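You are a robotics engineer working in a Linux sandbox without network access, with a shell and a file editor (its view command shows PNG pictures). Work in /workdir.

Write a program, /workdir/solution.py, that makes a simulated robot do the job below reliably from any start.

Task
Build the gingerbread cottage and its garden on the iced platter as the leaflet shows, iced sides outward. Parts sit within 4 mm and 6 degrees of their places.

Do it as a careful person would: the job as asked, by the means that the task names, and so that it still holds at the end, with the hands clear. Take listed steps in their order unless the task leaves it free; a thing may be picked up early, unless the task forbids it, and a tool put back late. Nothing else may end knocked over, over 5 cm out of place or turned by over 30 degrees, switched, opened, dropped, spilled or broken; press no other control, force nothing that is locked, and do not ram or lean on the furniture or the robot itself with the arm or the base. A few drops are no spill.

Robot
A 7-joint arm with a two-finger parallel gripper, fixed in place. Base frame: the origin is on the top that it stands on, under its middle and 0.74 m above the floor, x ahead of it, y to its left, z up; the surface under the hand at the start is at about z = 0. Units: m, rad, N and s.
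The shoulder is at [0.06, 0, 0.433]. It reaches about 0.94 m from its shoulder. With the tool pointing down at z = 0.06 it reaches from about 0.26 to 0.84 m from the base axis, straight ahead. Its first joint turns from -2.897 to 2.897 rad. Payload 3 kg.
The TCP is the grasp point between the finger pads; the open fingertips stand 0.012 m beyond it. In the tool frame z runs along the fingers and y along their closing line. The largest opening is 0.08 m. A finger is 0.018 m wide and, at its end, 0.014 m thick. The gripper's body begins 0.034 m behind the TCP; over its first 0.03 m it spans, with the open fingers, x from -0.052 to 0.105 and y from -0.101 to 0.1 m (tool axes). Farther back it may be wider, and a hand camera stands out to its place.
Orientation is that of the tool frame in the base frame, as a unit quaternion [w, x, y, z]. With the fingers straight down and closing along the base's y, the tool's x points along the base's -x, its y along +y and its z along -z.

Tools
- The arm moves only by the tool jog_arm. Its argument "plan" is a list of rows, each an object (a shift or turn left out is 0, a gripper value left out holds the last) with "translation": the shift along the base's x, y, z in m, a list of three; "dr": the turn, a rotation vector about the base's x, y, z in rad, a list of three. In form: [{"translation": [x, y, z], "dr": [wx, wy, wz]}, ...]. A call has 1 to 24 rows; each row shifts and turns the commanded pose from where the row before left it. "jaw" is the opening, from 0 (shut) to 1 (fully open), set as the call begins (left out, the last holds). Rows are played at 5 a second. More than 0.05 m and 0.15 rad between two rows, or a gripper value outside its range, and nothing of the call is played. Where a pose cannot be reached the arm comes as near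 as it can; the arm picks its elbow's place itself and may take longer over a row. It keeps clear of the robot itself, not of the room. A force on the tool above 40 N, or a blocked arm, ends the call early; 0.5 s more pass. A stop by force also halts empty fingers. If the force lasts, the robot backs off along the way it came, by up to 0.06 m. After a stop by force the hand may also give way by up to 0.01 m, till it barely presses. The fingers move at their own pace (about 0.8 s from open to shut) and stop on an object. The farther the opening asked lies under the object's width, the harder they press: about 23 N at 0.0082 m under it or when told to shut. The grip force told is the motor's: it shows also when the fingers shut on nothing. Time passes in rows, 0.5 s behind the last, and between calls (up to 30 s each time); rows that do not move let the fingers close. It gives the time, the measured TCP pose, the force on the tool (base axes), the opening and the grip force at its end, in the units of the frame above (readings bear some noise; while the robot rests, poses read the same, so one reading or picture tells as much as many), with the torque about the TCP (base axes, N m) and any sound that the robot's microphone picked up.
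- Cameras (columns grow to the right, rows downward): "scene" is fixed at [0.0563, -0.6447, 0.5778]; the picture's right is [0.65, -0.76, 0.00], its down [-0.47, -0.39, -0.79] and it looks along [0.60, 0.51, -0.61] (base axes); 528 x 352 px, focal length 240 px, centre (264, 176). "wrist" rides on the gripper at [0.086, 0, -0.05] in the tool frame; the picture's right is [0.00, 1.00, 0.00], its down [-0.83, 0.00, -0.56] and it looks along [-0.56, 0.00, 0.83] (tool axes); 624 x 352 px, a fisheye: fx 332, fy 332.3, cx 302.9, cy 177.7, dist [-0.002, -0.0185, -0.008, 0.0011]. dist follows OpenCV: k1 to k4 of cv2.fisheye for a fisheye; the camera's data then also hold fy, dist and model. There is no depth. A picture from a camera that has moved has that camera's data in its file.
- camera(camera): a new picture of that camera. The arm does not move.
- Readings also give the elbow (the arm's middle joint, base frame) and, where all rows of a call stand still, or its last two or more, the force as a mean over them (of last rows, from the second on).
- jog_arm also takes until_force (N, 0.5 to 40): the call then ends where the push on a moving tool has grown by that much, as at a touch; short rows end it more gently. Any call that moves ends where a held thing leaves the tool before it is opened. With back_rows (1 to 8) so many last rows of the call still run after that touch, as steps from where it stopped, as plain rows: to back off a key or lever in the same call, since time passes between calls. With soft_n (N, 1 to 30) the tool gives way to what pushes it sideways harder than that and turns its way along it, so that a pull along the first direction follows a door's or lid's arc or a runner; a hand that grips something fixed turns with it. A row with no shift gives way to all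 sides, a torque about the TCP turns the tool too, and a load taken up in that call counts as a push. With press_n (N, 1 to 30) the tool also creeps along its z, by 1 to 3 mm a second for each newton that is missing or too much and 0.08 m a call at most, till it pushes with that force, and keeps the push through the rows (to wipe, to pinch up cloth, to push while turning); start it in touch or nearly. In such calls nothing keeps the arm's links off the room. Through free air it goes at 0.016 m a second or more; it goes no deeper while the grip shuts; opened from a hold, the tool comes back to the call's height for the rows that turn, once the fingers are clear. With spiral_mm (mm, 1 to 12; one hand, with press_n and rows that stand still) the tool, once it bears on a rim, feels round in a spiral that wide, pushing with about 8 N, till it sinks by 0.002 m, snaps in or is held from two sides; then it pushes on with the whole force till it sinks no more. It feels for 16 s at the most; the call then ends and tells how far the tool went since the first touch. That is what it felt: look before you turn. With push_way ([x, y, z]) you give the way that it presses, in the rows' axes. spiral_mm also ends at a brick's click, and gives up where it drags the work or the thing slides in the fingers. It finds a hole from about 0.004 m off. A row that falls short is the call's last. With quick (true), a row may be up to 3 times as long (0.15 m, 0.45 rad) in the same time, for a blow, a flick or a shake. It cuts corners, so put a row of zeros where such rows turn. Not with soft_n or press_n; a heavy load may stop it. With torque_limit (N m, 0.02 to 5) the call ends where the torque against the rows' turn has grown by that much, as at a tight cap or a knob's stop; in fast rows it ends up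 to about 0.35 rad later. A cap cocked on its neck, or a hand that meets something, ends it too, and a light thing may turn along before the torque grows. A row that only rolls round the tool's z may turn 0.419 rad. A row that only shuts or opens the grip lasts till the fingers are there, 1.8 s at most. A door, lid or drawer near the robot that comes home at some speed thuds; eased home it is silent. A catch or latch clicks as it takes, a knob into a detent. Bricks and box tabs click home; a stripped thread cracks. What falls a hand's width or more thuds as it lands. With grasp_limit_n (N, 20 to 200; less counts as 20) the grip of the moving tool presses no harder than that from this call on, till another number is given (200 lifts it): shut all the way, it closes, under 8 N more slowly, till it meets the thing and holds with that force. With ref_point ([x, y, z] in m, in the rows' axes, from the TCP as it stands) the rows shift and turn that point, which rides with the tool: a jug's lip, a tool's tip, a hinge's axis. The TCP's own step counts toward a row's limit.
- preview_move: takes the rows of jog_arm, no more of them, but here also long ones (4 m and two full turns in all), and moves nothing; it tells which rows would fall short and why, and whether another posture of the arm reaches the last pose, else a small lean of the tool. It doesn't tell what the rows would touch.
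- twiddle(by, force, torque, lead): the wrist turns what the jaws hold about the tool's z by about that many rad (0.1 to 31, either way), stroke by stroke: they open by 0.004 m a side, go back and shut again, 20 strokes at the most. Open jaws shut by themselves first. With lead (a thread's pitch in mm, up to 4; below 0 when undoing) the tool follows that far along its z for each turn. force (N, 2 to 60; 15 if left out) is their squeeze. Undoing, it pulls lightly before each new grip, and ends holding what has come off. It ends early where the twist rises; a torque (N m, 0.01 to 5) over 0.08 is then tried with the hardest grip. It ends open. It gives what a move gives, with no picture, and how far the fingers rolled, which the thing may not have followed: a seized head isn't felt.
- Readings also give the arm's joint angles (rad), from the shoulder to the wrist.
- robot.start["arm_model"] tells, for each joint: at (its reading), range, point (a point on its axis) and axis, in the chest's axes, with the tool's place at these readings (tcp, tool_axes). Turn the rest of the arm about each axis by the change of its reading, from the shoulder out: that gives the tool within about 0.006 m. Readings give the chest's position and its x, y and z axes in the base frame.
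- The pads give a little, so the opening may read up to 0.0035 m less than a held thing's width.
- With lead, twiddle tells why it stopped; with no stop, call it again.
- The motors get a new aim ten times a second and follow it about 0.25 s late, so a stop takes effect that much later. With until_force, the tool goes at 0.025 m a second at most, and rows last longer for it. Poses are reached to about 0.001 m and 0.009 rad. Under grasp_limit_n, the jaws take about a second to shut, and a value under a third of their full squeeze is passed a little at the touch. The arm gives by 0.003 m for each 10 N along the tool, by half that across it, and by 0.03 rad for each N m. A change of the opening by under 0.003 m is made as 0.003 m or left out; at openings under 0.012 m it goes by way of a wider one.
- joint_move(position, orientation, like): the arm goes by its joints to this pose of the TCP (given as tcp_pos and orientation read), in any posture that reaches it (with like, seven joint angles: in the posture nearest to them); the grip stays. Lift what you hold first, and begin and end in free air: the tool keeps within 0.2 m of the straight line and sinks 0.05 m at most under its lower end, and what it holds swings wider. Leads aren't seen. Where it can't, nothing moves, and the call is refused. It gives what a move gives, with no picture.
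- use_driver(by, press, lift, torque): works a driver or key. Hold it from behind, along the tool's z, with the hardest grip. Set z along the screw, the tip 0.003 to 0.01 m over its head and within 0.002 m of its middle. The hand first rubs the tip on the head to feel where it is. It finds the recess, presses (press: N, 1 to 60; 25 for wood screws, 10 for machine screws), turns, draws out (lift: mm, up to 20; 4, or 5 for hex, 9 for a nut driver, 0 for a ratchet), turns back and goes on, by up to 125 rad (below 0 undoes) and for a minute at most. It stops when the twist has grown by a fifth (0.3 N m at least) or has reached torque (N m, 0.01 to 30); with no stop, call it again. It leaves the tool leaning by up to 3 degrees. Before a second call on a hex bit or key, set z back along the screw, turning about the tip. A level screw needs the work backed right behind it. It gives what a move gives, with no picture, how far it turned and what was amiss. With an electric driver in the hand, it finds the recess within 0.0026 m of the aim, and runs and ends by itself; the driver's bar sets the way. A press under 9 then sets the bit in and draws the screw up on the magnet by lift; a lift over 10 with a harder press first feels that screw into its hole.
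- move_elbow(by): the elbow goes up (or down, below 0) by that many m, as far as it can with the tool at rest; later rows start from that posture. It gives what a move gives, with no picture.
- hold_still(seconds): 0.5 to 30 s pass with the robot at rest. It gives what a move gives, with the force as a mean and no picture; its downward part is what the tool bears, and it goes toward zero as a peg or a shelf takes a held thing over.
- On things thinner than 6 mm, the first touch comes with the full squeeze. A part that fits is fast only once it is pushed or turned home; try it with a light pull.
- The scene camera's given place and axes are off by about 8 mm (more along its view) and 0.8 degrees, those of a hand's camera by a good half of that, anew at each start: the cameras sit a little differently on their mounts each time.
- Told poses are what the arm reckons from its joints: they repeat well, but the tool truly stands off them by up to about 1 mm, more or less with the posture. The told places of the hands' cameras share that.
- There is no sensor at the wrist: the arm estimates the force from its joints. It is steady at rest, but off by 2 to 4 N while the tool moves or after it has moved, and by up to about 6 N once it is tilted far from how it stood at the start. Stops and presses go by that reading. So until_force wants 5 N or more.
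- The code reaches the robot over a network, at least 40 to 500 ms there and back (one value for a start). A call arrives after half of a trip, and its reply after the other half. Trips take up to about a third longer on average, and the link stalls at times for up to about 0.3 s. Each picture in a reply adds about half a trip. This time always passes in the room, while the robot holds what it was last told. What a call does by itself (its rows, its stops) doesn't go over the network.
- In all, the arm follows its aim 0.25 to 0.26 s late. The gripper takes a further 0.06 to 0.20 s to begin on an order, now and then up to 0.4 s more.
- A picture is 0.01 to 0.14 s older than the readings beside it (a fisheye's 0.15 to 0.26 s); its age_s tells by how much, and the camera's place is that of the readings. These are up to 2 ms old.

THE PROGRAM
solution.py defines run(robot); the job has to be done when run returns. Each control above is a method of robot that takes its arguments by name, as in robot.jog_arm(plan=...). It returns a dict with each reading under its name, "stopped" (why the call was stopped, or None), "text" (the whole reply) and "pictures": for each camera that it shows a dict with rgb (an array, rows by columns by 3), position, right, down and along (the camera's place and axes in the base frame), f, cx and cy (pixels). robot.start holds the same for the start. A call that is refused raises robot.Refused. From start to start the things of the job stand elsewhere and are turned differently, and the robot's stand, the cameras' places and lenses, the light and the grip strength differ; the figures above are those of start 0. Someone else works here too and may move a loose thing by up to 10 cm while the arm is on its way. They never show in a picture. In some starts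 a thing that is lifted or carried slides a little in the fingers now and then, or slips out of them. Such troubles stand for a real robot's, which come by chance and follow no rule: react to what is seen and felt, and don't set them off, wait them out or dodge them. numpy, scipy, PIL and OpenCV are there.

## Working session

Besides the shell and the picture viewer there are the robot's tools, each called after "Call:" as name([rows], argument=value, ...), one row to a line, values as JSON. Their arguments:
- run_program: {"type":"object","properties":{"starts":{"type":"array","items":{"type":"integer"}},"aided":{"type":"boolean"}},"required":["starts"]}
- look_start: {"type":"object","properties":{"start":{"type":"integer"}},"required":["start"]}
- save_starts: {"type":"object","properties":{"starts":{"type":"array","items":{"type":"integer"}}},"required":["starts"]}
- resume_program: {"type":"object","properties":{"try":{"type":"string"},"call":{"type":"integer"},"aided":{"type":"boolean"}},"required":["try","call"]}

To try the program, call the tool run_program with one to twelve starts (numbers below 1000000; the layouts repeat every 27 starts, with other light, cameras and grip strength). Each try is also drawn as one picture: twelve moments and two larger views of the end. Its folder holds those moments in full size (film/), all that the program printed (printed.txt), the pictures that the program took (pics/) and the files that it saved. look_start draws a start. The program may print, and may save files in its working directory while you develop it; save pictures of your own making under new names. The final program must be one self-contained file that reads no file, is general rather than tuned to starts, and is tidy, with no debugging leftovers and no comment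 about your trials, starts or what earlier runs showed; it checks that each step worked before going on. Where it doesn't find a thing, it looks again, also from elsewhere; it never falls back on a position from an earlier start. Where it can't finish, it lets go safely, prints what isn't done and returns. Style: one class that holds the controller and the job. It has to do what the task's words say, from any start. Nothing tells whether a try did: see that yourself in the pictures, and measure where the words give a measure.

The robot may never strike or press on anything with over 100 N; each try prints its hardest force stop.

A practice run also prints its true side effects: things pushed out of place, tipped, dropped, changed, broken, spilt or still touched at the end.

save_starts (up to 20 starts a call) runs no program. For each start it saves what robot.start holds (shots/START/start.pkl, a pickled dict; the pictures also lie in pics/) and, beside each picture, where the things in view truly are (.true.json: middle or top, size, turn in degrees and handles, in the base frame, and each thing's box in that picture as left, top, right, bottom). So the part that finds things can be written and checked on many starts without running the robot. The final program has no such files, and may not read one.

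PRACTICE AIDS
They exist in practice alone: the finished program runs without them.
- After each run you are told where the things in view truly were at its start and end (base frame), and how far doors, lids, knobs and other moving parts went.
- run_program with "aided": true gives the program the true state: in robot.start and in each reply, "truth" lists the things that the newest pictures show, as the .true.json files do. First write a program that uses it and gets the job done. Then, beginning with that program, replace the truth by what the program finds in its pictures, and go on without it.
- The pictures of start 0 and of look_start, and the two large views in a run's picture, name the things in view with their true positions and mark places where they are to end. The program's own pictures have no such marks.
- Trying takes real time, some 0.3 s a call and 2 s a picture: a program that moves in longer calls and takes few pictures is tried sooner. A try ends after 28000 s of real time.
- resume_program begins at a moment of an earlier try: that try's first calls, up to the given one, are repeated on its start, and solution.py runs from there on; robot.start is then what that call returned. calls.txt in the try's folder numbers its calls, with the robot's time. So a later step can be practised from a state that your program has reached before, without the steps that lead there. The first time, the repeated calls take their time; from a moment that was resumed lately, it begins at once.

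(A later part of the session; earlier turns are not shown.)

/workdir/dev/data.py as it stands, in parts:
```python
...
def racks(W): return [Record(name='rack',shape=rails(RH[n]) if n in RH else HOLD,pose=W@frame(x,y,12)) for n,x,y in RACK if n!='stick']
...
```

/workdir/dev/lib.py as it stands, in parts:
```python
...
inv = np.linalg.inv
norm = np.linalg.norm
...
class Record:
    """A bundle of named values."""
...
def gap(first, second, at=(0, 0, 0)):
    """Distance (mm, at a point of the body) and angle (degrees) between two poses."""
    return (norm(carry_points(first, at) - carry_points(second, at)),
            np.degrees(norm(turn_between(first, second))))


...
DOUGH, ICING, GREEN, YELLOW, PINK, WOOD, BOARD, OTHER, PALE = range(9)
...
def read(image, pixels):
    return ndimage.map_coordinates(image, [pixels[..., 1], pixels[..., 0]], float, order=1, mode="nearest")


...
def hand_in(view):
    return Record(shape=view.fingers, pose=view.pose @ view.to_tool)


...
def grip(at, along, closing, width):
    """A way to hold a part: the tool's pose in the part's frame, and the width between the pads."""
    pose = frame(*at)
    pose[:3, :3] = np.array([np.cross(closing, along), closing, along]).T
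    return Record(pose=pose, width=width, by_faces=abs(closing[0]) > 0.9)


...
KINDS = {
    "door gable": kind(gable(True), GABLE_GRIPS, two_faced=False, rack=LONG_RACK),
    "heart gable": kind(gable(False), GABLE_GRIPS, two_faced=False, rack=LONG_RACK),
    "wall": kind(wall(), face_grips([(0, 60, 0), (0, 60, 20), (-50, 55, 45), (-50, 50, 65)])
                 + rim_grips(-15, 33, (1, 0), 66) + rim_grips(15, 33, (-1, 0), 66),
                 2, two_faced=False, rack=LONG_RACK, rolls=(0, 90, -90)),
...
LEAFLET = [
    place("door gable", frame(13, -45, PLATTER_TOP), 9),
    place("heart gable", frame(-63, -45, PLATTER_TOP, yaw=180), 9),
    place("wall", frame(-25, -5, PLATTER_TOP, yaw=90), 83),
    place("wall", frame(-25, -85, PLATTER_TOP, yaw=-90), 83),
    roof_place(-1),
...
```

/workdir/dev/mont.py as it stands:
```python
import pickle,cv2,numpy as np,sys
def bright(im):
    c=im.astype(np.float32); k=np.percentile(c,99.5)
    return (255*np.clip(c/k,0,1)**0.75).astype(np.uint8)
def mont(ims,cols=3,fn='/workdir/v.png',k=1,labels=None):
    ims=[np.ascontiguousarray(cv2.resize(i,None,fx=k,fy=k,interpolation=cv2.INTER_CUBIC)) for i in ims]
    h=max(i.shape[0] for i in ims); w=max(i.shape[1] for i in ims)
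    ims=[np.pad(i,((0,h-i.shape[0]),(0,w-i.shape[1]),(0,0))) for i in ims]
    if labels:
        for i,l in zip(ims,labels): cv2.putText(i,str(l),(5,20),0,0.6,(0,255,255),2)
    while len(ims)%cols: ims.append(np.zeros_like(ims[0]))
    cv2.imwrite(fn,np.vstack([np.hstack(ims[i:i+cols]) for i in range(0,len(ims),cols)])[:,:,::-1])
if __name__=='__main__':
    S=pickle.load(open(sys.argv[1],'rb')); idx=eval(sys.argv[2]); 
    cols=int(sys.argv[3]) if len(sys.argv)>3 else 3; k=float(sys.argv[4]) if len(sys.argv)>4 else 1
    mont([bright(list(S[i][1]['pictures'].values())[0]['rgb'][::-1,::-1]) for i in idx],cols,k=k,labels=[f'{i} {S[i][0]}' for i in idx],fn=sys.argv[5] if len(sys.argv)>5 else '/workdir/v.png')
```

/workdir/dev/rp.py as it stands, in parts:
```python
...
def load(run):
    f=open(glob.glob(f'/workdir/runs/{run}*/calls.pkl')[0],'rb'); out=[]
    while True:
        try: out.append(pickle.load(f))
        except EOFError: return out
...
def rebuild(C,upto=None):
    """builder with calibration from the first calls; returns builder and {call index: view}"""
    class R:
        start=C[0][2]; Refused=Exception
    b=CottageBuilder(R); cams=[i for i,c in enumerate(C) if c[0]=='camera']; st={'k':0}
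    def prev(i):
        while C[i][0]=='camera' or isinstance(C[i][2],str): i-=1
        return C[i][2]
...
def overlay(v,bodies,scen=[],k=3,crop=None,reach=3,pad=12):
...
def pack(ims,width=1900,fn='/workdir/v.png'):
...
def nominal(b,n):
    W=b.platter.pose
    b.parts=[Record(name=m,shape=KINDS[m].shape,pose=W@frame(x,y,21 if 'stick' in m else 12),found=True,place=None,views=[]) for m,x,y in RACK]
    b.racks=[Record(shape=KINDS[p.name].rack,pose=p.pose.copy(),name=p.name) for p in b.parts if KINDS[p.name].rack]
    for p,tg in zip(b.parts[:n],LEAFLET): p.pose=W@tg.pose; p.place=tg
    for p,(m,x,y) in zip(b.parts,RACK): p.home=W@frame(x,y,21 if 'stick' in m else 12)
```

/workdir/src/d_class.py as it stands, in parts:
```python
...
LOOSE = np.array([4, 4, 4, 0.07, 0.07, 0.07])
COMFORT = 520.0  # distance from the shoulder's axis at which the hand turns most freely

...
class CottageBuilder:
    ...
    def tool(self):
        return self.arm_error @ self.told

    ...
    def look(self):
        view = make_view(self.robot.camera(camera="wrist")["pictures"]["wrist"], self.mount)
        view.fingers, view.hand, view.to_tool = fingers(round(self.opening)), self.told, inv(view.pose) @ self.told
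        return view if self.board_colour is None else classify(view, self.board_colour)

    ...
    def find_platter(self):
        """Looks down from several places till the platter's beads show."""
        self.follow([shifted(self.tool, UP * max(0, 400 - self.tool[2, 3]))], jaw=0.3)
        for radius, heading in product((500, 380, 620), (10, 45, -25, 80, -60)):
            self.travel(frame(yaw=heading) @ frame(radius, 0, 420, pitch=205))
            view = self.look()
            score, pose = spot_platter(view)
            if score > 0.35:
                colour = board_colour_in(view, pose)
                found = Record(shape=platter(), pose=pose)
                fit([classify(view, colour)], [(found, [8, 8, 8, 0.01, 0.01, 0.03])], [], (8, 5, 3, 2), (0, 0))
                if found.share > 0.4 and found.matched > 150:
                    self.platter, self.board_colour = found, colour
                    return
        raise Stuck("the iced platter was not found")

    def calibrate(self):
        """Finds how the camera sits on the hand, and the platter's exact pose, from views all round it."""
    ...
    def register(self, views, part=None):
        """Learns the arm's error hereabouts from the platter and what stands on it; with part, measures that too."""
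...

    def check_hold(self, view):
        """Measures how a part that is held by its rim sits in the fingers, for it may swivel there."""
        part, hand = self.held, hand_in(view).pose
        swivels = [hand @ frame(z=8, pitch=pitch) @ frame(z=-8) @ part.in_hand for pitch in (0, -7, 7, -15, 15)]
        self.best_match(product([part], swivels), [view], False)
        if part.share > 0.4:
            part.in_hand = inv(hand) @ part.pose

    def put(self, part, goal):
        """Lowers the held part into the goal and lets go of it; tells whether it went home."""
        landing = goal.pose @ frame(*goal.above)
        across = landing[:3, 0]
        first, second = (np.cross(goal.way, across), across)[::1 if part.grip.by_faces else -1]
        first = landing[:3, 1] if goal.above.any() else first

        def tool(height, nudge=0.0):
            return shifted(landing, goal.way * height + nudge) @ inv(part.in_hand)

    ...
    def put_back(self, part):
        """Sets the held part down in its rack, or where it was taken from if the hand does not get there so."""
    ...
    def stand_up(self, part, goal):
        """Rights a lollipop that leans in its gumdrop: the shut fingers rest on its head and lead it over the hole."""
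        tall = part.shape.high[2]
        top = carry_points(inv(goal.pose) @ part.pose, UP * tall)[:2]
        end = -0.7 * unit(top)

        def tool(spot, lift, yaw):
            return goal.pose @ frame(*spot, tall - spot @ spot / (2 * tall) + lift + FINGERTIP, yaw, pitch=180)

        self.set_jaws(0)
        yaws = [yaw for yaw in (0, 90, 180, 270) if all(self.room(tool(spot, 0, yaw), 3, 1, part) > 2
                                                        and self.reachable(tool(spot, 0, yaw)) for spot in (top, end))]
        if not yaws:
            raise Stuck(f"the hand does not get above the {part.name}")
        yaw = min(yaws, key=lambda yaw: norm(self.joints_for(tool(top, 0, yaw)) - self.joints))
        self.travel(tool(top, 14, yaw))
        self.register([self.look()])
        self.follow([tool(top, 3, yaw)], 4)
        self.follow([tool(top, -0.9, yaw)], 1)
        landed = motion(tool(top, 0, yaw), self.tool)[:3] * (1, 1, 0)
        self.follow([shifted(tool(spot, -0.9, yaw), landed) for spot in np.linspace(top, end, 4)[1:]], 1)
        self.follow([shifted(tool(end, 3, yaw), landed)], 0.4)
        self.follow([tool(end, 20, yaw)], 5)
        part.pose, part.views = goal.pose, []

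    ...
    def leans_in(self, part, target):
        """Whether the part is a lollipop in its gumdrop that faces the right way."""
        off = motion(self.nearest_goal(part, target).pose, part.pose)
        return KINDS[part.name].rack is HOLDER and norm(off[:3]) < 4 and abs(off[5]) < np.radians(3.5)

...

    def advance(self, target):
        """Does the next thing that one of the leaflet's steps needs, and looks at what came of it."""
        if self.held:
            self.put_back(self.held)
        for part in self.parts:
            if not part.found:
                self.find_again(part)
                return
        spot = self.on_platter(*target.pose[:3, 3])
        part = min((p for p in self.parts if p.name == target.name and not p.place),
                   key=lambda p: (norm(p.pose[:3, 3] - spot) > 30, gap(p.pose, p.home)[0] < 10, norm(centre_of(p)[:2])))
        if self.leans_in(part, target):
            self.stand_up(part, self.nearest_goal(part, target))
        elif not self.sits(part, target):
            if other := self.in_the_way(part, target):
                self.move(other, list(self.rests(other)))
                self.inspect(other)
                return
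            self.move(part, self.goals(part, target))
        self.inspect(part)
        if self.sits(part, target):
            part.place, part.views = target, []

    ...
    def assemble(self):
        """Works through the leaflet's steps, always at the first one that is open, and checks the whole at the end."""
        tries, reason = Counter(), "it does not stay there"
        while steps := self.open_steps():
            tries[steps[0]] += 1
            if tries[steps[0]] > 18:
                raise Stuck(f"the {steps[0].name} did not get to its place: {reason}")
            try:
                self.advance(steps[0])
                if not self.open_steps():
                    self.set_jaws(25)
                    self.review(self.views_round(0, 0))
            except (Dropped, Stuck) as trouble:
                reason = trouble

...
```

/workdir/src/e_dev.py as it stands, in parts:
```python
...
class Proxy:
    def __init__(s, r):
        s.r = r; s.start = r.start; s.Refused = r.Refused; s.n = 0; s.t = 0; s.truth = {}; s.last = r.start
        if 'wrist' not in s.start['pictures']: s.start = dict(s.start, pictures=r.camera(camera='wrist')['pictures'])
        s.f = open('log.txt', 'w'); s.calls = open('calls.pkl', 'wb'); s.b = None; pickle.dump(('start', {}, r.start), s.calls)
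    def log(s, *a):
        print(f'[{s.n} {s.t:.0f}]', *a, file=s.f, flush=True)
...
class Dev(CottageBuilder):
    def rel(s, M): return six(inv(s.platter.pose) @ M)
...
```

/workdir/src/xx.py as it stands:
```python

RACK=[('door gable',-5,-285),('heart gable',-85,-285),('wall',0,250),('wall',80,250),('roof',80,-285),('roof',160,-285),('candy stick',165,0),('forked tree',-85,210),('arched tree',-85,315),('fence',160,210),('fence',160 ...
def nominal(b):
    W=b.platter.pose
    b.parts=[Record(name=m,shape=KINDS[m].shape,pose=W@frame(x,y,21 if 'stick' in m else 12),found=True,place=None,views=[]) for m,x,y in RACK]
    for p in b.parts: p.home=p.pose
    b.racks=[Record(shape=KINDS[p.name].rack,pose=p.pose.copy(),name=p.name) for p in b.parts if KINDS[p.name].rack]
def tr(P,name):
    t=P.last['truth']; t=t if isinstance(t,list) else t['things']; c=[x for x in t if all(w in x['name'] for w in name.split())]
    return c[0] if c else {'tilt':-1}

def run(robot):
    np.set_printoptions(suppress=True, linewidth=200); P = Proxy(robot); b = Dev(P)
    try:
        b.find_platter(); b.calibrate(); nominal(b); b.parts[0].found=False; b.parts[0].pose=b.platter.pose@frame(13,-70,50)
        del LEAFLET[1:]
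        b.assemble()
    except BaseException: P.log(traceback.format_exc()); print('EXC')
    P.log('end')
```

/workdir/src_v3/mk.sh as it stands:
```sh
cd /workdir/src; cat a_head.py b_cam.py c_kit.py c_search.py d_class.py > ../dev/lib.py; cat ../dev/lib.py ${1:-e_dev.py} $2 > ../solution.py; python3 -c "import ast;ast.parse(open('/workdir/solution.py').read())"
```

Call:
resume_program(try="runs/025_start2", call=64, aided=true)

```text
start 2: the program ran to its end; ended at 365 s after 120 calls; force stops 0; side effects: none; picture: runs/028_start2/film.png
truly, at the start (base frame, m): gingerbread door gable middle [0.515, -0.1, 0.071], turned 90.0 degrees; gingerbread heart gable middle [0.435, -0.1, 0.071], turned 90.0 degrees; gingerbread wall middle [0.52, 0.435, 0.045], turned 90.0 degrees; gingerbread wall middle [0.6, 0.435, 0.045], turned 90.0 degrees; gingerbread roof middle [0.6, -0.1, 0.053], turned 90.0 degrees; gingerbread roof middle [0.68, -0.1, 0.053], turned 90.0 degrees; striped candy stick middle [0.685, 0.185, 0.027], turned 179.0 degrees; forked gingerbread tree middle [0.435, 0.395, 0.056], turned 90.0 degrees; arched gingerbread tree middle [0.435, 0.5, 0.056], turned 90.0 degrees; gingerbread fence middle [0.68, 0.395, 0.031], turned 90.0 degrees; gingerbread fence middle [0.68, 0.5, 0.031], turned 90.0 degrees; yellow flower lollipop middle [0.52, 0.545, 0.046], turned 90.0 degrees; pink flower lollipop middle [0.6, 0.545, 0.046], turned 90.0 degrees; iced platter middle [0.52, 0.185, 0.025], turned 90.0 degrees; gingerbread cottage leaflet middle [0.252, 0.15, 0.133], turned 93.0 degrees; green pastry board middle [0.56, 0.185, 0.014], turned 90.0 degrees
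truly, at the end (base frame, m): gingerbread door gable middle [0.533, 0.14, 0.083], turned 90.0 degrees; gingerbread heart gable middle [0.435, -0.1, 0.071], turned 90.0 degrees; gingerbread wall middle [0.52, 0.435, 0.045], turned 90.0 degrees; gingerbread wall middle [0.6, 0.435, 0.045], turned 90.0 degrees; gingerbread roof middle [0.6, -0.1, 0.053], turned 90.0 degrees; gingerbread roof middle [0.68, -0.1, 0.053], turned 90.0 degrees; striped candy stick middle [0.685, 0.185, 0.027], turned 0.0 degrees; forked gingerbread tree middle [0.435, 0.395, 0.056], turned 90.0 degrees; arched gingerbread tree middle [0.435, 0.5, 0.056], turned 90.0 degrees; gingerbread fence middle [0.68, 0.395, 0.031], turned 90.0 degrees; gingerbread fence middle [0.68, 0.5, 0.031], turned 90.0 degrees; yellow flower lollipop middle [0.52, 0.545, 0.046], turned 90.0 degrees; pink flower lollipop middle [0.6, 0.545, 0.046], turned 90.0 degrees; iced platter middle [0.52, 0.185, 0.025], turned 90.0 degrees; green pastry board middle [0.56, 0.185, 0.014], turned 90.0 degrees; gingerbread cottage leaflet middle [0.252, 0.15, 0.133], turned 93.0 degrees
```

```bash
cd /workdir; tail -n +6 runs/028_start2/log.txt | cut -c1-200 | head -40
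```

```text
[39 208] plan door gable grip [-9. 61. 33.] [ 1. -0.  0.] [0. 0. 1.] goal [ 83.4  -8.9  36.8  23.5  87.8 -23.5] 6.5
[44 226]  meas door gable [   8.2 -117.7   35.4    7.1   89.9   -7.3] d [ 0.1 -0.4 -0.  -0.1 -0.2 -0. ] 379 0.67 arm [-0.4  0.5  0.3] true [  65. -128.   36.] y81.0 t90
[49 237]  GRIPF 17.5 62.4 true [  64. -127.   44.] y81.0 t90
[51 240]  HOLD [-4.8 -0.4  2.8 -1.4 -0.5 -2.3] 60 0.88 62.4 17.2
[53 244]  release [ 83.5  -9.3  37.1  23.3  87.8 -23.5] [-0.3, 0.0, -1.2] arm [ 0.3 -0.3  0.1] 193 true [132. -33.  40.] y58.0 t91
[65 264]  meas door gable [ 82.7  -1.3  35.3  24.4  87.  -24.9] d [ 1.9  6.5 -4.7  1.7 -0.5 -0. ] 930 0.77 arm [0.6 0.1 0.8] true [132. -33.  36.] y58.0 t90
[65 264] plan door gable grip [-12.   0.  84.] [ 0.71  0.   -0.71] [ 0. -1.  0.] goal [ 13. -45.  24.   0.   0.  -0.] 0.5
[73 281]  meas door gable [ 82.6  -1.4  35.2  24.3  86.5 -24.9] d [ 0.1 -0.1 -0.  -0.  -0.5  0.1] 366 0.59 arm [ 0.3 -0.   0.6] true [132. -33.  36.] y58.0 t90
[80 295]  GRIPF 17.4 65.69999999999999 true [132. -33.  42.] y58.0 t90
[82 301]  HOLD [-1.3  2.9  1.9  3.9 -3.7  3.7] 32 0.54 65.69999999999999 17.6
[84 304] STOP jog_arm stopped in row 5: the force on the tool changed by as much as was asked; the commanded pose now lies on the row's line, as far alo [-0.7, -2.4, 0.2] []
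[87 309] STOP jog_arm stopped in row 5: the force on the tool changed by as much as was asked; the commanded pose now lies on the row's line, as far alo [-1.3, -1.4, 1.7] []
[90 314]  release [ 11.5 -45.4  24.4  -0.1   0.2  -0.4] [-2.5, 0.1, 0.3] arm [ 0.  -0.2  0. ] 501 true [ 11. -45.  87.] y89.0 t4
[102 335]  meas door gable [ 12.8 -45.6  23.4  -0.2  -0.2  -0.3] d [ 1.3 -0.2 -1.  -0.2 -0.4  0.1] 487 0.53 arm [-0.4 -0.3 -0.5] true [ 12. -46.  83.] y90.0 t0
[118 362] REVIEW door:0.61/1250 hear:0.58/586 wall:0.72/842 wall:0.84/661 roof:0.67/429 roof:0.59/414 cand:0.88/330 fork:0.78/490 arch:0.60/420 fenc:0.76/356 fenc:0.63/209 yell:0.66/105 pink:0.75/122
[119 365] end
```

```bash
cd /workdir/dev; cat > t40.py <<'E'
exec(open('rp.py').read())
C=load('028_start2'); b=rebuild(C); nominal(b,0); p=b.parts[0]; ims=[]
G=[h for h in KINDS[p.name].grips if not h.by_faces]
for i,at,al,cl in ((51,(-9,61,33),(1,0,0),(0,0,1)),(82,(-12,0,84),(.71,0,-.71),(0,-1,0))):
    h=min(G,key=lambda h:norm(h.pose[:3,3]-at)+50*norm(h.pose[:3,2]-al)+50*norm(h.pose[:3,1]-cl))
    v=b.at(i); p.pose=hand_in(v).pose@inv(h.pose)
    ims.append(overlay(v,[p],b.furniture,k=1,crop=(0,0,624,352),reach=8)); 
    ims.append((np.stack([v.like[DOUGH],v.like[BOARD]*.5,v.like[ICING]],-1)*255).astype(np.uint8)[::-1,::-1])
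pack(ims,1270)
E
OMP_NUM_THREADS=1 python3 t40.py
```

```text
Traceback (most recent call last):
  File "/workdir/dev/t40.py", line 2, in <module>
    C=load('028_start2'); b=rebuild(C); nominal(b,0); p=b.parts[0]; ims=[]
                            ~~~~~~~^^^
  File "<string>", line 16, in rebuild
  File "<string>", line 693, in __init__
KeyError: 'wrist'
```

View /workdir/v.png

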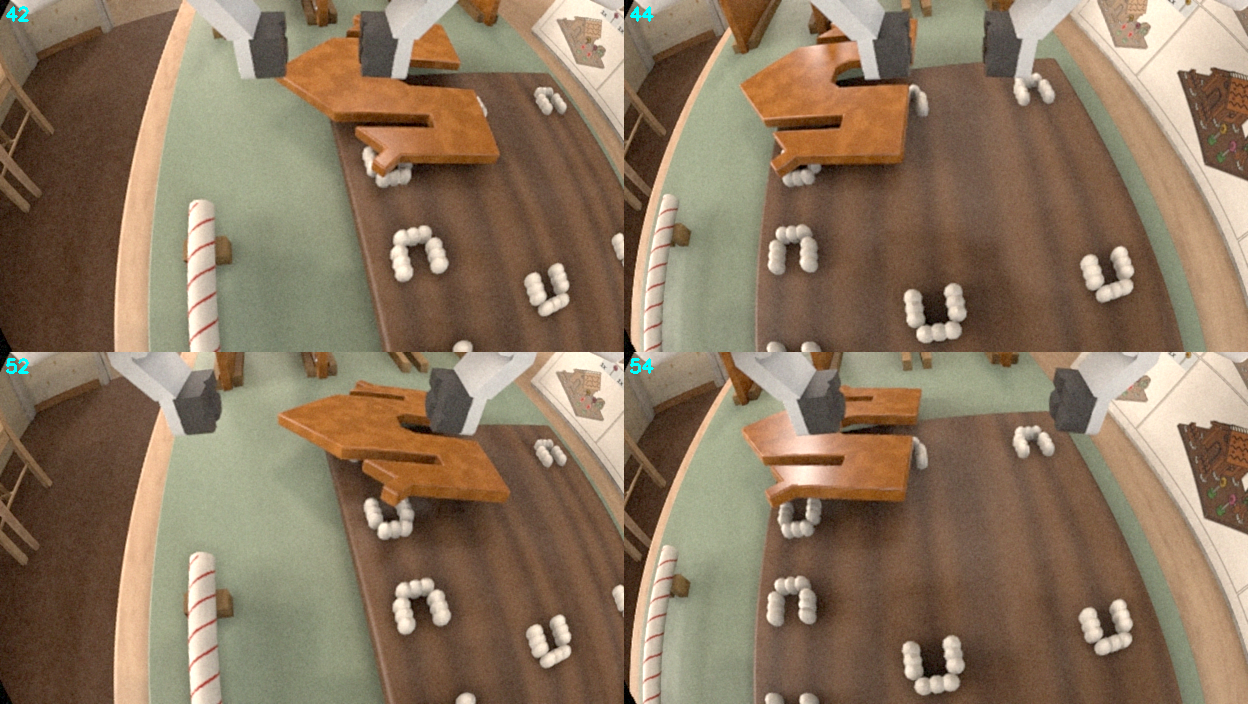

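```bash
cd /workdir/dev; sed -i "s/pickle.dump(('start', {}, r.start), s.calls)/pickle.dump(('start', {}, s.start), s.calls)/" ../src/e_dev.py; python3 - <<'E'
s=open('rp.py').read()
s=s.replace("        start=C[0][2]; Refused=Exception\n","        start=C[0][2]; Refused=Exception\n    if 'wrist' not in R.start['pictures']:\n        i=[c[0] for c in C].index('camera'); R.start=dict(C[i-1][2],pictures=C[i][2]['pictures'],arm_model=R.start['arm_model'])\n")
open('rp.py','w').write(s)
E
OMP_NUM_THREADS=1 python3 t40.py && echo ok
```

```text
ok
```

View /workdir/v.png

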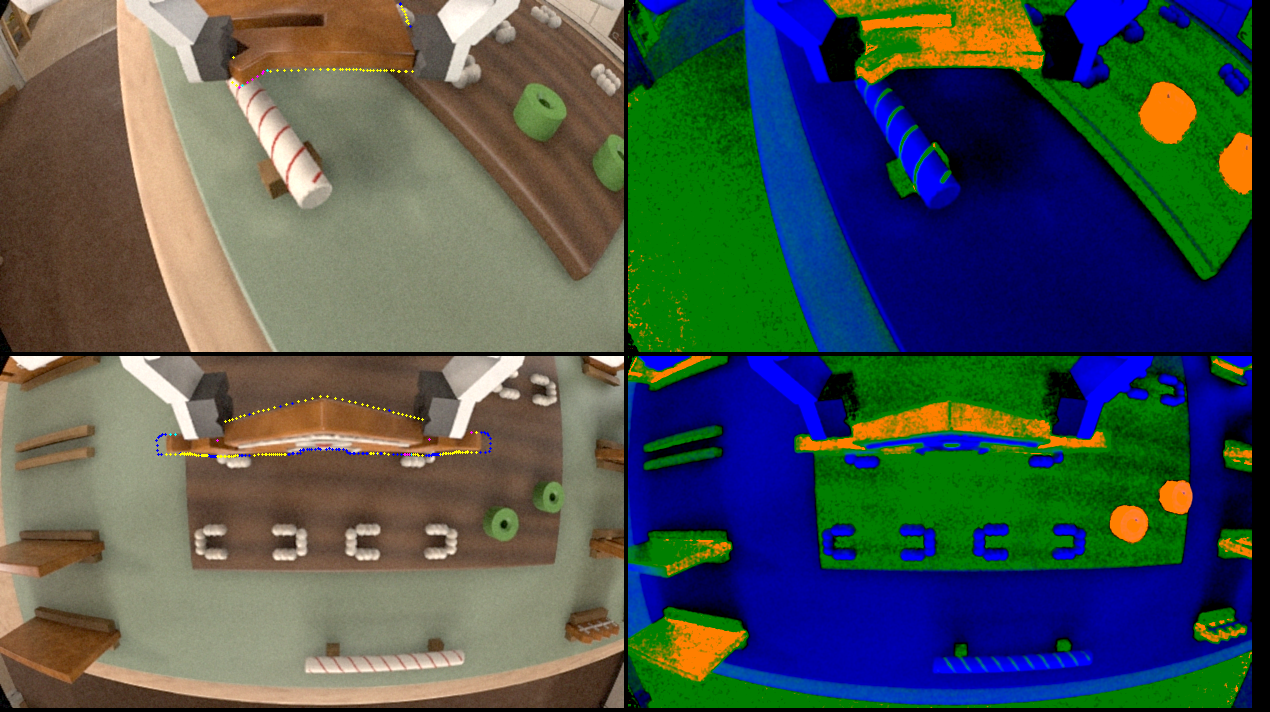

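```bash
cd /workdir; python3 - <<'E'
p='src/d_class.py'; s=open(p).read()
a=s.index("    def check_hold"); b=s.index("    def put(self")
s=s[:a]+s[b:]
s=s.replace('''        view = self.look()
        if not part.grip.by_faces:
            self.check_hold(view)
        self.register([view])
''','''        self.register([self.look()])
''')
s=s.replace("if tries[steps[0]] > 18:","if tries[steps[0]] > TRIES:").replace("COMFORT = 520.0","TRIES = 18  # actions that one step of the leaflet may take\nCOMFORT = 520.0")
open(p,'w').write(s)
p='src/e_dev.py'; s=open(p).read()
a=s.index("    def check_hold"); b=s.index("    def advance")
s=s[:a]+s[b:]
open(p,'w').write(s)
E
cat > src/x6.py <<'E'

class Dropper(Dev):
    todrop=None
    def put(s, part, goal):
        s.armed = s.todrop is not None and part.name == s.todrop
        try: return super().put(part, goal)
        finally: s.armed=False
    def follow(s, poses, step=40, **o):
        if getattr(s,'armed',False) and s.held and len(poses)>4:
            s.armed=False; s.todrop=None; cut=int(s.r2.integers(0,len(poses)-2))
            super().follow(poses[:cut+1], step); h,s.held=s.held,None
            s.robot.log('DROPPING',h.name,cut,len(poses),s.rel(s.tool@h.in_hand))
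            super().follow(poses[cut+1:cut+4], step, jaw=(s.opening+6)/80); s.held=h
            super().follow([], jaw=0)
        return super().follow(poses, step, **o)
def run(robot):
    global TRIES
    np.set_printoptions(suppress=True, linewidth=200); P = Proxy(robot); b = Dropper(P); TRIES=9; ALL=list(LEAFLET); res=[]
    b.find_platter(); b.calibrate(); nominal(b); b.r2=np.random.default_rng(int(abs(b.mount[0,3])*1e5))
    for group in GROUPS:
        for k in group:
            target=ALL[k]; b.todrop=None if target.name=='roof' else target.name; n0=P.n; ok=False
            for _ in range(TRIES if 'lolli' not in target.name else 6):
                try: b.advance(target)
                except (Stuck,Dropped) as e:
                    if 'no grip' in str(e) or 'not found' in str(e): break
                except BaseException: P.log(traceback.format_exc()); break
                ok=any(p.place is target or ('lolli' in p.name and p.name==target.name and p.found and b.leans_in(p,target)) for p in b.parts)
                if ok: break
            res.append(f'{k}:{"ok" if ok else "FAIL"}({P.n-n0})'); P.log('RESULT',res[-1])
            if not ok:
                with suppress(Stuck,Dropped):
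                    if b.held: b.put_back(b.held)
                b.held=None; b.parts=[p for p in b.parts if p.found]
                for p in b.parts:
                    if p.name==target.name and not p.place and gap(p.pose,p.home)[0]>10: p.name0=p.name; b.racks.append(Record(shape=p.shape,pose=p.pose)); b.parts.remove(p); break
                break
    print(' '.join(res))
GROUPS=[range(7),(7,8),(9,),(10,),(11,),(12,)]
E
cat src/x0.py src/x6.py > src/xx.py; sh src/mk.sh e_dev.py xx.py
```

```text
(no output)
```

Call:
run_program(starts=[0,1,4,10,22,11], aided=true)

```text
start 0: the program ran to its end; ended at 1454 s after 659 calls; force stops 0; side effects: none; picture: runs/029_start0/film.png
truly, at the start (base frame, m): gingerbread door gable middle [0.515, -0.05, 0.071], turned 90.0 degrees; gingerbread heart gable middle [0.435, -0.05, 0.071], turned 90.0 degrees; gingerbread wall middle [0.52, 0.485, 0.045], turned 90.0 degrees; gingerbread wall middle [0.6, 0.485, 0.045], turned 90.0 degrees; gingerbread roof middle [0.6, -0.05, 0.053], turned 90.0 degrees; gingerbread roof middle [0.68, -0.05, 0.053], turned 90.0 degrees; striped candy stick middle [0.685, 0.235, 0.027], turned 179.0 degrees; forked gingerbread tree middle [0.435, 0.445, 0.056], turned 90.0 degrees; arched gingerbread tree middle [0.435, 0.55, 0.056], turned 90.0 degrees; gingerbread fence middle [0.68, 0.445, 0.031], turned 90.0 degrees; gingerbread fence middle [0.68, 0.55, 0.031], turned 90.0 degrees; yellow flower lollipop middle [0.52, 0.595, 0.046], turned 90.0 degrees; pink flower lollipop middle [0.6, 0.595, 0.046], turned 90.0 degrees; gingerbread cottage leaflet middle [0.251, 0.218, 0.133], turned 85.0 degrees; iced platter middle [0.52, 0.235, 0.025], turned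 90.0 degrees; green pastry board middle [0.56, 0.235, 0.014], turned 90.0 degrees
truly, at the end (base frame, m): gingerbread door gable middle [0.56, 0.186, 0.078], turned 90.0 degrees; gingerbread heart gable middle [0.397, 0.184, 0.026], turned -87.0 degrees; gingerbread wall middle [0.52, 0.509, 0.045], turned 90.0 degrees; gingerbread wall middle [0.6, 0.485, 0.045], turned 90.0 degrees; gingerbread roof middle [0.6, -0.05, 0.053], turned 90.0 degrees; gingerbread roof middle [0.68, -0.05, 0.053], turned 90.0 degrees; striped candy stick middle [0.685, 0.235, 0.027], turned -180.0 degrees; forked gingerbread tree middle [0.402, 0.424, 0.02], turned 101.0 degrees; arched gingerbread tree middle [0.435, 0.55, 0.056], turned 90.0 degrees; gingerbread fence middle [0.631, 0.391, 0.016], turned 160.0 degrees; gingerbread fence middle [0.68, 0.55, 0.031], turned 90.0 degrees; yellow flower lollipop middle [0.58, 0.306, 0.058], turned 90.0 degrees; pink flower lollipop middle [0.559, 0.415, 0.016], turned -136.0 degrees; iced platter middle [0.52, 0.232, 0.025], turned 90.0 degrees; green pastry board middle [0.56, 0.235, 0.014], turned 90.0 degrees; gingerbread cottage leaflet middle [0.25, 0.218, 0.133], turned 85.0 degrees
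0:ok(89) 1:ok(154) 2:FAIL(167) 7:FAIL(46) 9:FAIL(32) 10:FAIL(0) 11:ok(106) 12:FAIL(44)

start 1: the program ran to its end; ended at 1072 s after 503 calls; force stops 0; side effects: none; picture: runs/029_start1/film.png
truly, at the start (base frame, m): gingerbread door gable middle [0.415, 0.05, 0.071], turned 90.0 degrees; gingerbread heart gable middle [0.335, 0.05, 0.071], turned 90.0 degrees; gingerbread wall middle [0.42, 0.585, 0.045], turned 90.0 degrees; gingerbread wall middle [0.5, 0.585, 0.045], turned 90.0 degrees; gingerbread roof middle [0.5, 0.05, 0.053], turned 90.0 degrees; gingerbread roof middle [0.58, 0.05, 0.053], turned 90.0 degrees; striped candy stick middle [0.585, 0.335, 0.027], turned 179.0 degrees; forked gingerbread tree middle [0.335, 0.545, 0.056], turned 90.0 degrees; arched gingerbread tree middle [0.335, 0.65, 0.056], turned 90.0 degrees; gingerbread fence middle [0.58, 0.545, 0.031], turned 90.0 degrees; gingerbread fence middle [0.58, 0.65, 0.031], turned 90.0 degrees; yellow flower lollipop middle [0.42, 0.695, 0.046], turned 90.0 degrees; pink flower lollipop middle [0.5, 0.695, 0.046], turned 90.0 degrees; iced platter middle [0.42, 0.335, 0.025], turned 90.0 degrees; green pastry board middle [0.46, 0.335, 0.014], turned 90.0 degrees; gingerbread cottage leaflet middle [0.156, 0.447, 0.133], turned 89.0 degrees
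truly, at the end (base frame, m): gingerbread door gable middle [0.433, 0.291, 0.083], turned 90.0 degrees; gingerbread heart gable middle [0.33, 0.214, 0.032], turned -166.0 degrees; gingerbread wall middle [0.42, 0.585, 0.045], turned 90.0 degrees; gingerbread wall middle [0.5, 0.585, 0.045], turned 90.0 degrees; gingerbread roof middle [0.5, 0.05, 0.053], turned 90.0 degrees; gingerbread roof middle [0.58, 0.05, 0.053], turned 90.0 degrees; striped candy stick middle [0.585, 0.335, 0.027], turned 180.0 degrees; forked gingerbread tree middle [0.3, 0.488, 0.018], turned 58.0 degrees; arched gingerbread tree middle [0.335, 0.65, 0.056], turned 90.0 degrees; gingerbread fence middle [0.525, 0.453, 0.04], turned 171.0 degrees; gingerbread fence middle [0.58, 0.65, 0.031], turned 90.0 degrees; yellow flower lollipop middle [0.429, 0.638, 0.026], turned 26.0 degrees; pink flower lollipop middle [0.471, 0.52, 0.015], turned -7.0 degrees; iced platter middle [0.42, 0.335, 0.025], turned 90.0 degrees; green pastry board middle [0.46, 0.335, 0.014], turned 90.0 degrees; gingerbread cottage leaflet middle [0.156, 0.447, 0.133], turned 89.0 degrees
0:ok(62) 1:FAIL(148) 7:FAIL(91) 9:FAIL(97) 10:FAIL(0) 11:FAIL(42) 12:FAIL(42)

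start 4: the program ran to its end; ended at 696 s after 338 calls; force stops 0; side effects: none; picture: runs/029_start4/film.png
truly, at the start (base frame, m): gingerbread door gable middle [0.293, -0.294, 0.071], turned 45.0 degrees; gingerbread heart gable middle [0.237, -0.237, 0.071], turned 45.0 degrees; gingerbread wall middle [0.675, 0.081, 0.045], turned 45.0 degrees; gingerbread wall middle [0.732, 0.025, 0.045], turned 45.0 degrees; gingerbread roof middle [0.353, -0.354, 0.053], turned 45.0 degrees; gingerbread roof middle [0.41, -0.41, 0.053], turned 45.0 degrees; striped candy stick middle [0.615, -0.212, 0.027], turned 134.0 degrees; forked gingerbread tree middle [0.587, 0.113, 0.056], turned 45.0 degrees; arched gingerbread tree middle [0.661, 0.187, 0.056], turned 45.0 degrees; gingerbread fence middle [0.76, -0.06, 0.031], turned 45.0 degrees; gingerbread fence middle [0.834, 0.014, 0.031], turned 45.0 degrees; yellow flower lollipop middle [0.753, 0.159, 0.046], turned 45.0 degrees; pink flower lollipop middle [0.81, 0.102, 0.046], turned 45.0 degrees; iced platter middle [0.498, -0.096, 0.025], turned 45.0 degrees; green pastry board middle [0.527, -0.124, 0.014], turned 45.0 degrees; gingerbread cottage leaflet middle [0.333, 0.111, 0.133], turned 45.0 degrees
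truly, at the end (base frame, m): gingerbread door gable middle [0.476, -0.138, 0.083], turned 45.0 degrees; gingerbread heart gable middle [0.214, -0.179, 0.015], turned 84.0 degrees; gingerbread wall middle [0.675, 0.081, 0.045], turned 45.0 degrees; gingerbread wall middle [0.732, 0.025, 0.045], turned 45.0 degrees; gingerbread roof middle [0.353, -0.354, 0.053], turned 45.0 degrees; gingerbread roof middle [0.41, -0.41, 0.053], turned 45.0 degrees; striped candy stick middle [0.615, -0.212, 0.027], turned 135.0 degrees; forked gingerbread tree middle [0.536, 0.047, 0.047], turned 45.0 degrees; arched gingerbread tree middle [0.661, 0.187, 0.056], turned 45.0 degrees; gingerbread fence middle [0.554, -0.144, 0.043], turned -135.0 degrees; gingerbread fence middle [0.834, 0.014, 0.031], turned 45.0 degrees; yellow flower lollipop middle [0.71, 0.081, 0.016], turned -31.0 degrees; pink flower lollipop middle [0.733, 0.08, 0.016], turned -36.0 degrees; iced platter middle [0.499, -0.096, 0.025], turned 45.0 degrees; green pastry board middle [0.527, -0.124, 0.014], turned 45.0 degrees; gingerbread cottage leaflet middle [0.333, 0.111, 0.133], turned 45.0 degrees
0:ok(56) 1:FAIL(124) 7:FAIL(30) 9:FAIL(31) 10:FAIL(0) 11:FAIL(32) 12:FAIL(44)

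start 10: the program ran to its end; ended at 527 s after 289 calls; force stops 0; side effects: none; picture: runs/029_start10/film.png
truly, at the start (base frame, m): gingerbread door gable middle [0.515, -0.05, 0.071], turned 90.0 degrees; gingerbread heart gable middle [0.435, -0.05, 0.071], turned 90.0 degrees; gingerbread wall middle [0.52, 0.485, 0.045], turned 90.0 degrees; gingerbread wall middle [0.6, 0.485, 0.045], turned 90.0 degrees; gingerbread roof middle [0.6, -0.05, 0.053], turned 90.0 degrees; gingerbread roof middle [0.68, -0.05, 0.053], turned 90.0 degrees; striped candy stick middle [0.685, 0.235, 0.027], turned 179.0 degrees; forked gingerbread tree middle [0.435, 0.445, 0.056], turned 90.0 degrees; arched gingerbread tree middle [0.435, 0.55, 0.056], turned 90.0 degrees; gingerbread fence middle [0.68, 0.445, 0.031], turned 90.0 degrees; gingerbread fence middle [0.68, 0.55, 0.031], turned 90.0 degrees; yellow flower lollipop middle [0.52, 0.595, 0.046], turned 90.0 degrees; pink flower lollipop middle [0.6, 0.595, 0.046], turned 90.0 degrees; yellow t-shirt middle [0.042, 0.395, 0.032], its own corners (two of the hem, then the upper outer ends) [[0.103, 0.398, 0.002], [0.049, 0.392, 0.001], [0.008, 0.496, 0.001], [0.092, 0.317, 0.001]], the middle of its top edge [-0.041, 0.404, 0.003], 19% lying open; gingerbread cottage leaflet middle [0.261, 0.221, 0.133], turned 89.0 degrees; folded green t-shirt middle [0.055, 0.72, 0.031], turned -89.0 degrees
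truly, at the end (base frame, m): gingerbread door gable middle [0.534, 0.19, 0.083], turned 90.0 degrees; gingerbread heart gable middle [0.457, 0.19, 0.083], turned -90.0 degrees; gingerbread wall middle [0.524, 0.389, 0.028], turned 15.0 degrees; gingerbread wall middle [0.605, 0.485, 0.045], turned 90.0 degrees; gingerbread roof middle [0.6, -0.05, 0.053], turned 90.0 degrees; gingerbread roof middle [0.68, -0.05, 0.053], turned 90.0 degrees; striped candy stick middle [0.685, 0.235, 0.027], turned 180.0 degrees; forked gingerbread tree middle [0.469, 0.434, 0.026], turned 154.0 degrees; arched gingerbread tree middle [0.435, 0.55, 0.056], turned 90.0 degrees; gingerbread fence middle [0.641, 0.414, 0.016], turned 116.0 degrees; gingerbread fence middle [0.68, 0.55, 0.031], turned 90.0 degrees; yellow flower lollipop middle [0.566, 0.486, 0.023], turned -95.0 degrees; pink flower lollipop middle [0.599, 0.55, 0.046], turned 85.0 degrees; green pastry board middle [0.56, 0.235, 0.014], turned 90.0 degrees; iced platter middle [0.52, 0.235, 0.025], turned 90.0 degrees
0:ok(56) 1:ok(57) 2:FAIL(33) 7:FAIL(30) 9:FAIL(28) 10:FAIL(0) 11:FAIL(33) 12:FAIL(30)

start 22: the program ran to its end; ended at 1213 s after 561 calls; force stops 0; side effects: gc wall1 broken; picture: runs/029_start22/film.png
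truly, at the start (base frame, m): gingerbread door gable middle [0.465, -0.05, 0.071], turned 90.0 degrees; gingerbread heart gable middle [0.385, -0.05, 0.071], turned 90.0 degrees; gingerbread wall middle [0.47, 0.485, 0.045], turned 90.0 degrees; gingerbread wall middle [0.55, 0.485, 0.045], turned 90.0 degrees; gingerbread roof middle [0.55, -0.05, 0.053], turned 90.0 degrees; gingerbread roof middle [0.63, -0.05, 0.053], turned 90.0 degrees; striped candy stick middle [0.635, 0.235, 0.027], turned 179.0 degrees; forked gingerbread tree middle [0.385, 0.445, 0.056], turned 90.0 degrees; arched gingerbread tree middle [0.385, 0.55, 0.056], turned 90.0 degrees; gingerbread fence middle [0.63, 0.445, 0.031], turned 90.0 degrees; gingerbread fence middle [0.63, 0.55, 0.031], turned 90.0 degrees; yellow flower lollipop middle [0.47, 0.595, 0.046], turned 90.0 degrees; pink flower lollipop middle [0.55, 0.595, 0.046], turned 90.0 degrees; gingerbread cottage leaflet middle [0.222, 0.249, 0.133], turned 92.0 degrees; iced platter middle [0.47, 0.235, 0.025], turned 90.0 degrees; green pastry board middle [0.51, 0.235, 0.014], turned 90.0 degrees
truly, at the end (base frame, m): gingerbread door gable middle [0.482, 0.19, 0.083], turned 90.0 degrees; gingerbread heart gable middle [0.406, 0.19, 0.083], turned -90.0 degrees; gingerbread wall middle [0.444, 0.23, 0.057], turned -180.0 degrees; gingerbread wall middle [0.519, 0.401, 0.027], turned 148.0 degrees; gingerbread roof middle [0.55, -0.05, 0.053], turned 90.0 degrees; gingerbread roof middle [0.63, -0.05, 0.053], turned 90.0 degrees; striped candy stick middle [0.635, 0.235, 0.027], turned 180.0 degrees; forked gingerbread tree middle [0.429, 0.335, 0.068], turned -90.0 degrees; arched gingerbread tree middle [0.364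, 0.441, 0.023], turned -106.0 degrees; gingerbread fence middle [0.558, 0.305, 0.032], turned -128.0 degrees; gingerbread fence middle [0.604, 0.282, 0.016], turned 72.0 degrees; yellow flower lollipop middle [0.503, 0.549, 0.016], turned 24.0 degrees; pink flower lollipop middle [0.51, 0.354, 0.058], turned -88.0 degrees; iced platter middle [0.47, 0.235, 0.025], turned 90.0 degrees; green pastry board middle [0.51, 0.235, 0.014], turned 90.0 degrees; gingerbread cottage leaflet middle [0.222, 0.249, 0.133], turned 92.0 degrees
0:ok(56) 1:ok(86) 2:ok(60) 3:FAIL(34) 7:ok(63) 8:FAIL(30) 9:FAIL(29) 10:FAIL(39) 11:FAIL(32) 12:ok(111)

start 11: the program ran to its end; ended at 613 s after 321 calls; force stops 0; side effects: none; picture: runs/029_start11/film.png
truly, at the start (base frame, m): gingerbread door gable middle [0.515, -0.1, 0.071], turned 90.0 degrees; gingerbread heart gable middle [0.435, -0.1, 0.071], turned 90.0 degrees; gingerbread wall middle [0.52, 0.435, 0.045], turned 90.0 degrees; gingerbread wall middle [0.6, 0.435, 0.045], turned 90.0 degrees; gingerbread roof middle [0.6, -0.1, 0.053], turned 90.0 degrees; gingerbread roof middle [0.68, -0.1, 0.053], turned 90.0 degrees; striped candy stick middle [0.685, 0.185, 0.027], turned 179.0 degrees; forked gingerbread tree middle [0.435, 0.395, 0.056], turned 90.0 degrees; arched gingerbread tree middle [0.435, 0.5, 0.056], turned 90.0 degrees; gingerbread fence middle [0.68, 0.395, 0.031], turned 90.0 degrees; gingerbread fence middle [0.68, 0.5, 0.031], turned 90.0 degrees; yellow flower lollipop middle [0.52, 0.545, 0.046], turned 90.0 degrees; pink flower lollipop middle [0.6, 0.545, 0.046], turned 90.0 degrees; iced platter middle [0.52, 0.185, 0.025], turned 90.0 degrees; green pastry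 board middle [0.56, 0.185, 0.014], turned 90.0 degrees; gingerbread cottage leaflet middle [0.244, 0.232, 0.133], turned 92.0 degrees
truly, at the end (base frame, m): gingerbread door gable middle [0.533, 0.141, 0.083], turned 90.0 degrees; gingerbread heart gable middle [0.413, 0.117, 0.024], turned -149.0 degrees; gingerbread wall middle [0.52, 0.435, 0.045], turned 90.0 degrees; gingerbread wall middle [0.6, 0.435, 0.045], turned 90.0 degrees; gingerbread roof middle [0.6, -0.1, 0.053], turned 90.0 degrees; gingerbread roof middle [0.68, -0.1, 0.053], turned 90.0 degrees; striped candy stick middle [0.685, 0.185, 0.027], turned 180.0 degrees; forked gingerbread tree middle [0.48, 0.285, 0.068], turned 90.0 degrees; arched gingerbread tree middle [0.449, 0.342, 0.032], turned -163.0 degrees; gingerbread fence middle [0.593, 0.19, 0.043], turned -90.0 degrees; gingerbread fence middle [0.68, 0.5, 0.031], turned 90.0 degrees; yellow flower lollipop middle [0.595, 0.273, 0.033], turned 132.0 degrees; pink flower lollipop middle [0.542, 0.365, 0.016], turned -42.0 degrees; green pastry board middle [0.56, 0.185, 0.014], turned 90.0 degrees; iced platter middle [0.52, 0.185, 0.025], turned 90.0 degrees
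0:ok(56) 1:FAIL(30) 7:ok(56) 8:FAIL(33) 9:ok(56) 10:FAIL(0) 11:FAIL(35) 12:FAIL(34)
```

```bash
cd /workdir; cat > dev/sm.py <<'E'
import re,sys,glob
for f in sorted(sum((glob.glob(f'/workdir/runs/{a}*/log.txt') for a in sys.argv[1:]),[])):
    print('==',f.split('/')[3]); o=[]
    for l in open(f):
        n=l[1:].split()[0]; t=l.split('] ',1)[-1].strip()
        if t.startswith('DROPPING'): o.append('DROP')
        elif t.startswith('found'): m=re.match(r'found ([a-z ]+) \[(.*?)\] \d+ (\S+)(.*)',t); v=[round(float(x)) for x in m[2].split()]; o.append(f"found {m[1][:4]}{v[:3]} {m[3]} {m[4].split()[-1] if m[4].strip() else ''}".replace(', ',','))
        elif t.startswith('plan'): g=re.findall(r'\[(.*?)\]',t); c=g[2].split(); o.append(('F' if abs(float(c[0]))>.9 else 'R')+'>'+','.join(str(round(float(x))) for x in g[3].split()[:3]))
        elif t.startswith('NOPLAN'): o.append('NOPLAN'+t.split()[-2])
        elif t.startswith('TROUBLE') and 'no grip' not in t and 'slipped' not in t: o.append(t[15:][-28:-2])
        elif t.startswith('REVIEW'): o+= [w for w in t.split() if '!' in w]
        elif t.startswith('STANDUP'): o.append('SU')
        elif t.startswith('PUSH'): o.append('PUSH')
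        elif t.startswith('RESULT'): print('  ',n,t[7:],' '.join(o)); o=[]
        elif 'Error' in t: o.append(t[:80])
    if o: print('  ',' '.join(o))
E
python3 dev/sm.py 029
```

```text
== 029_start0
   110 0:ok(89) F>13,-45,24 DROP oor gable does not go home F>13,-45,24  gable is not where it was found door[-4,-182,19] 0.76 t7 F>13,-45,24
   264 1:ok(154) F>-63,-45,24 DROP art gable does not go home F>-63,-45,24 found hear[-74,-196,15] 0.86 t77 R>-40,-136,28 R>-85,-285,12 F>-63,-45,24
   431 2:FAIL(167) F>-25,-5,24 DROP the wall does not go home F>-25,-5,24 e wall is not where it was found wall[0,275,11] 0.76 t0 door:0.68/802!OFF hear:0.13/819!LOST!OFF hear:0.14/845!LOST hear:0.15/1901!LOST hear:0.13/1945!LOST hear:0.19/2995!LOST hear:0.19/2595!LOST  heart gable was not found
   477 7:FAIL(46) R>-40,100,24 DROP fork:0.14/825!LOST found fork[-78,201,35] 0.8 t111 NOPLAN0
   509 9:FAIL(32) F>73,5,24 DROP found fenc[-67,-12,36] 0.45 t90 NOPLAN1
   509 10:FAIL(0) NOPLAN0
   615 11:ok(106) F>60,75,24 DROP yell:0.01/163!LOST yell:0.00/309!LOST yell:0.00/404!LOST found yell[35,204,12] 0.78 t0 F>60,75,24
   659 12:FAIL(44) F>40,118,24 DROP found pink[16,208,16] 0.9 t90 NOPLAN0
== 029_start1
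   83 0:ok(62) F>13,-45,24 DROP found door[5,-154,24] 0.81 t11 F>13,-45,24
   231 1:FAIL(148) F>-63,-45,24 DROP found hear[-76,-202,11] 0.81 t0 F>-63,-45,24 found hear[-73,-164,12] 0.83 t0 F>-63,-45,24 hear:0.12/911!LOST hear:0.11/2333!LOST pink:0.28/196!LOST hear:0.11/2333!LOST pink:0.35/262!LOST hear:0.11/2333!LOST pink:0.35/581!LOST found pink[82,358,12] 0.5 t0 hear:0.11/2333!LOST  heart gable was not found
   322 7:FAIL(91) R>-40,100,24 DROP fork:0.25/555!LOST fork:0.15/1271!LOST fork:0.25/1923!LOST fork:0.23/2025!LOST fork:0.24/2712!LOST  forked tree was not found
   419 9:FAIL(97) F>73,5,24 DROP fenc:0.27/323!LOST fenc:0.30/453!LOST fenc:0.29/1129!LOST fenc:0.29/1117!LOST fenc:0.31/1944!LOST the fence was not found
   419 10:FAIL(0) NOPLAN0
   461 11:FAIL(42) F>60,75,24 DROP found yell[23,275,39] 0.69 t111 NOPLAN0
   503 12:FAIL(42) F>40,118,24 DROP found pink[56,218,15] 0.89 t90 NOPLAN0
== 029_start10
   78 0:ok(56) F>13,-45,24 DROP found door[-5,-279,12] 0.78 t0 F>13,-45,24
   135 1:ok(57) F>-63,-45,24 DROP found hear[-75,-167,13] 0.77 t0 F>-63,-45,24
   168 2:FAIL(33) F>-25,-5,24 DROP found wall[-5,184,22] 0.75 t79 NOPLAN1
   198 7:FAIL(30) R>-40,100,24 DROP found fork[-71,161,33] 0.62 t100 NOPLAN0
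   226 9:FAIL(28) F>73,5,24 DROP found fenc[139,187,15] 0.79 t90 NOPLAN0
   226 10:FAIL(0) NOPLAN0
   259 11:FAIL(33) F>60,75,24 DROP found yell[13,251,13] 0.77 t73 NOPLAN0
   289 12:FAIL(30) F>40,118,24 DROP found pink[74,318,12] 0.59 t12 NOPLAN0
== 029_start11
   77 0:ok(56) F>13,-45,24 DROP found door[2,-196,24] 0.85 t0 F>13,-45,24
   107 1:FAIL(30) F>-63,-45,24 DROP found hear[-80,-119,33] 0.84 t99 NOPLAN0
   163 7:ok(56) R>-40,100,24 DROP found fork[-85,209,12] 0.81 t11 R>-40,100,24
   196 8:FAIL(33) R>-40,100,24 DROP found arch[-83,198,28] 0.79 t86 NOPLAN0
   252 9:ok(56) F>73,5,24 DROP found fenc[139,187,12] 0.77 t0 F>73,5,24
   252 10:FAIL(0) NOPLAN0
   287 11:FAIL(35) F>60,75,24 DROP found yell[53,113,27] 0.8 t79 NOPLAN0
   321 12:FAIL(34) F>40,118,24 DROP found pink[45,204,16] 0.88 t90 NOPLAN0
== 029_start22
   77 0:ok(56) F>13,-45,24 DROP found door[9,-104,24] 0.8 t0 F>13,-45,24
   163 1:ok(86) F>-63,-45,24 DROP art gable does not go home F>-63,-45,24
   223 2:ok(60) F>-25,-5,24 DROP found wall[-25,-14,62] 0.73 t45 F>-25,-5,24
   257 3:FAIL(34) F>-25,-85,24 DROP found wall[67,194,27] 0.78 t90 NOPLAN0
   320 7:ok(63) R>-40,100,24 DROP found fork[-66,166,12] 0.77 t0 F>-40,100,24
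   350 8:FAIL(30) R>-40,100,24 DROP found arch[-171,193,-10] 0.48 t115 NOPLAN0
   379 9:FAIL(29) F>73,5,24 DROP found fenc[-92,183,19] 0.5 t66 NOPLAN0
   418 10:FAIL(39) F>73,-95,24 DROP found fenc[116,53,15] 0.83 t90 NOPLAN0
   450 11:FAIL(32) F>60,75,24 DROP found yell[21,346,16] 0.91 t90 NOPLAN0
   561 12:ok(111) F>40,118,24 DROP found pink[57,228,43] 0.86 t114 R>48,288,26 R>40,118,24
== 029_start4
   77 0:ok(56) F>13,-45,24 DROP found door[-5,-267,12] 0.87 t0 F>13,-45,24
   201 1:FAIL(124) F>-63,-45,24 DROP art gable does not go home hear:0.16/1021!LOST hear:0.12/1910!LOST hear:0.16/2029!LOST hear:0.10/2189!LOST hear:0.11/2155!LOST  heart gable was not found
   231 7:FAIL(30) R>-40,100,24 DROP found fork[-74,169,32] 0.76 t71 NOPLAN0
   262 9:FAIL(31) F>73,5,24 DROP found fenc[73,5,54] 0.53 t0 NOPLAN0
   262 10:FAIL(0) NOPLAN0
   294 11:FAIL(32) F>60,75,24 DROP found yell[17,308,16] 0.82 t90 NOPLAN0
   338 12:FAIL(44) F>40,118,24 DROP found pink[47,257,16] 0.85 t90 NOPLAN0
```

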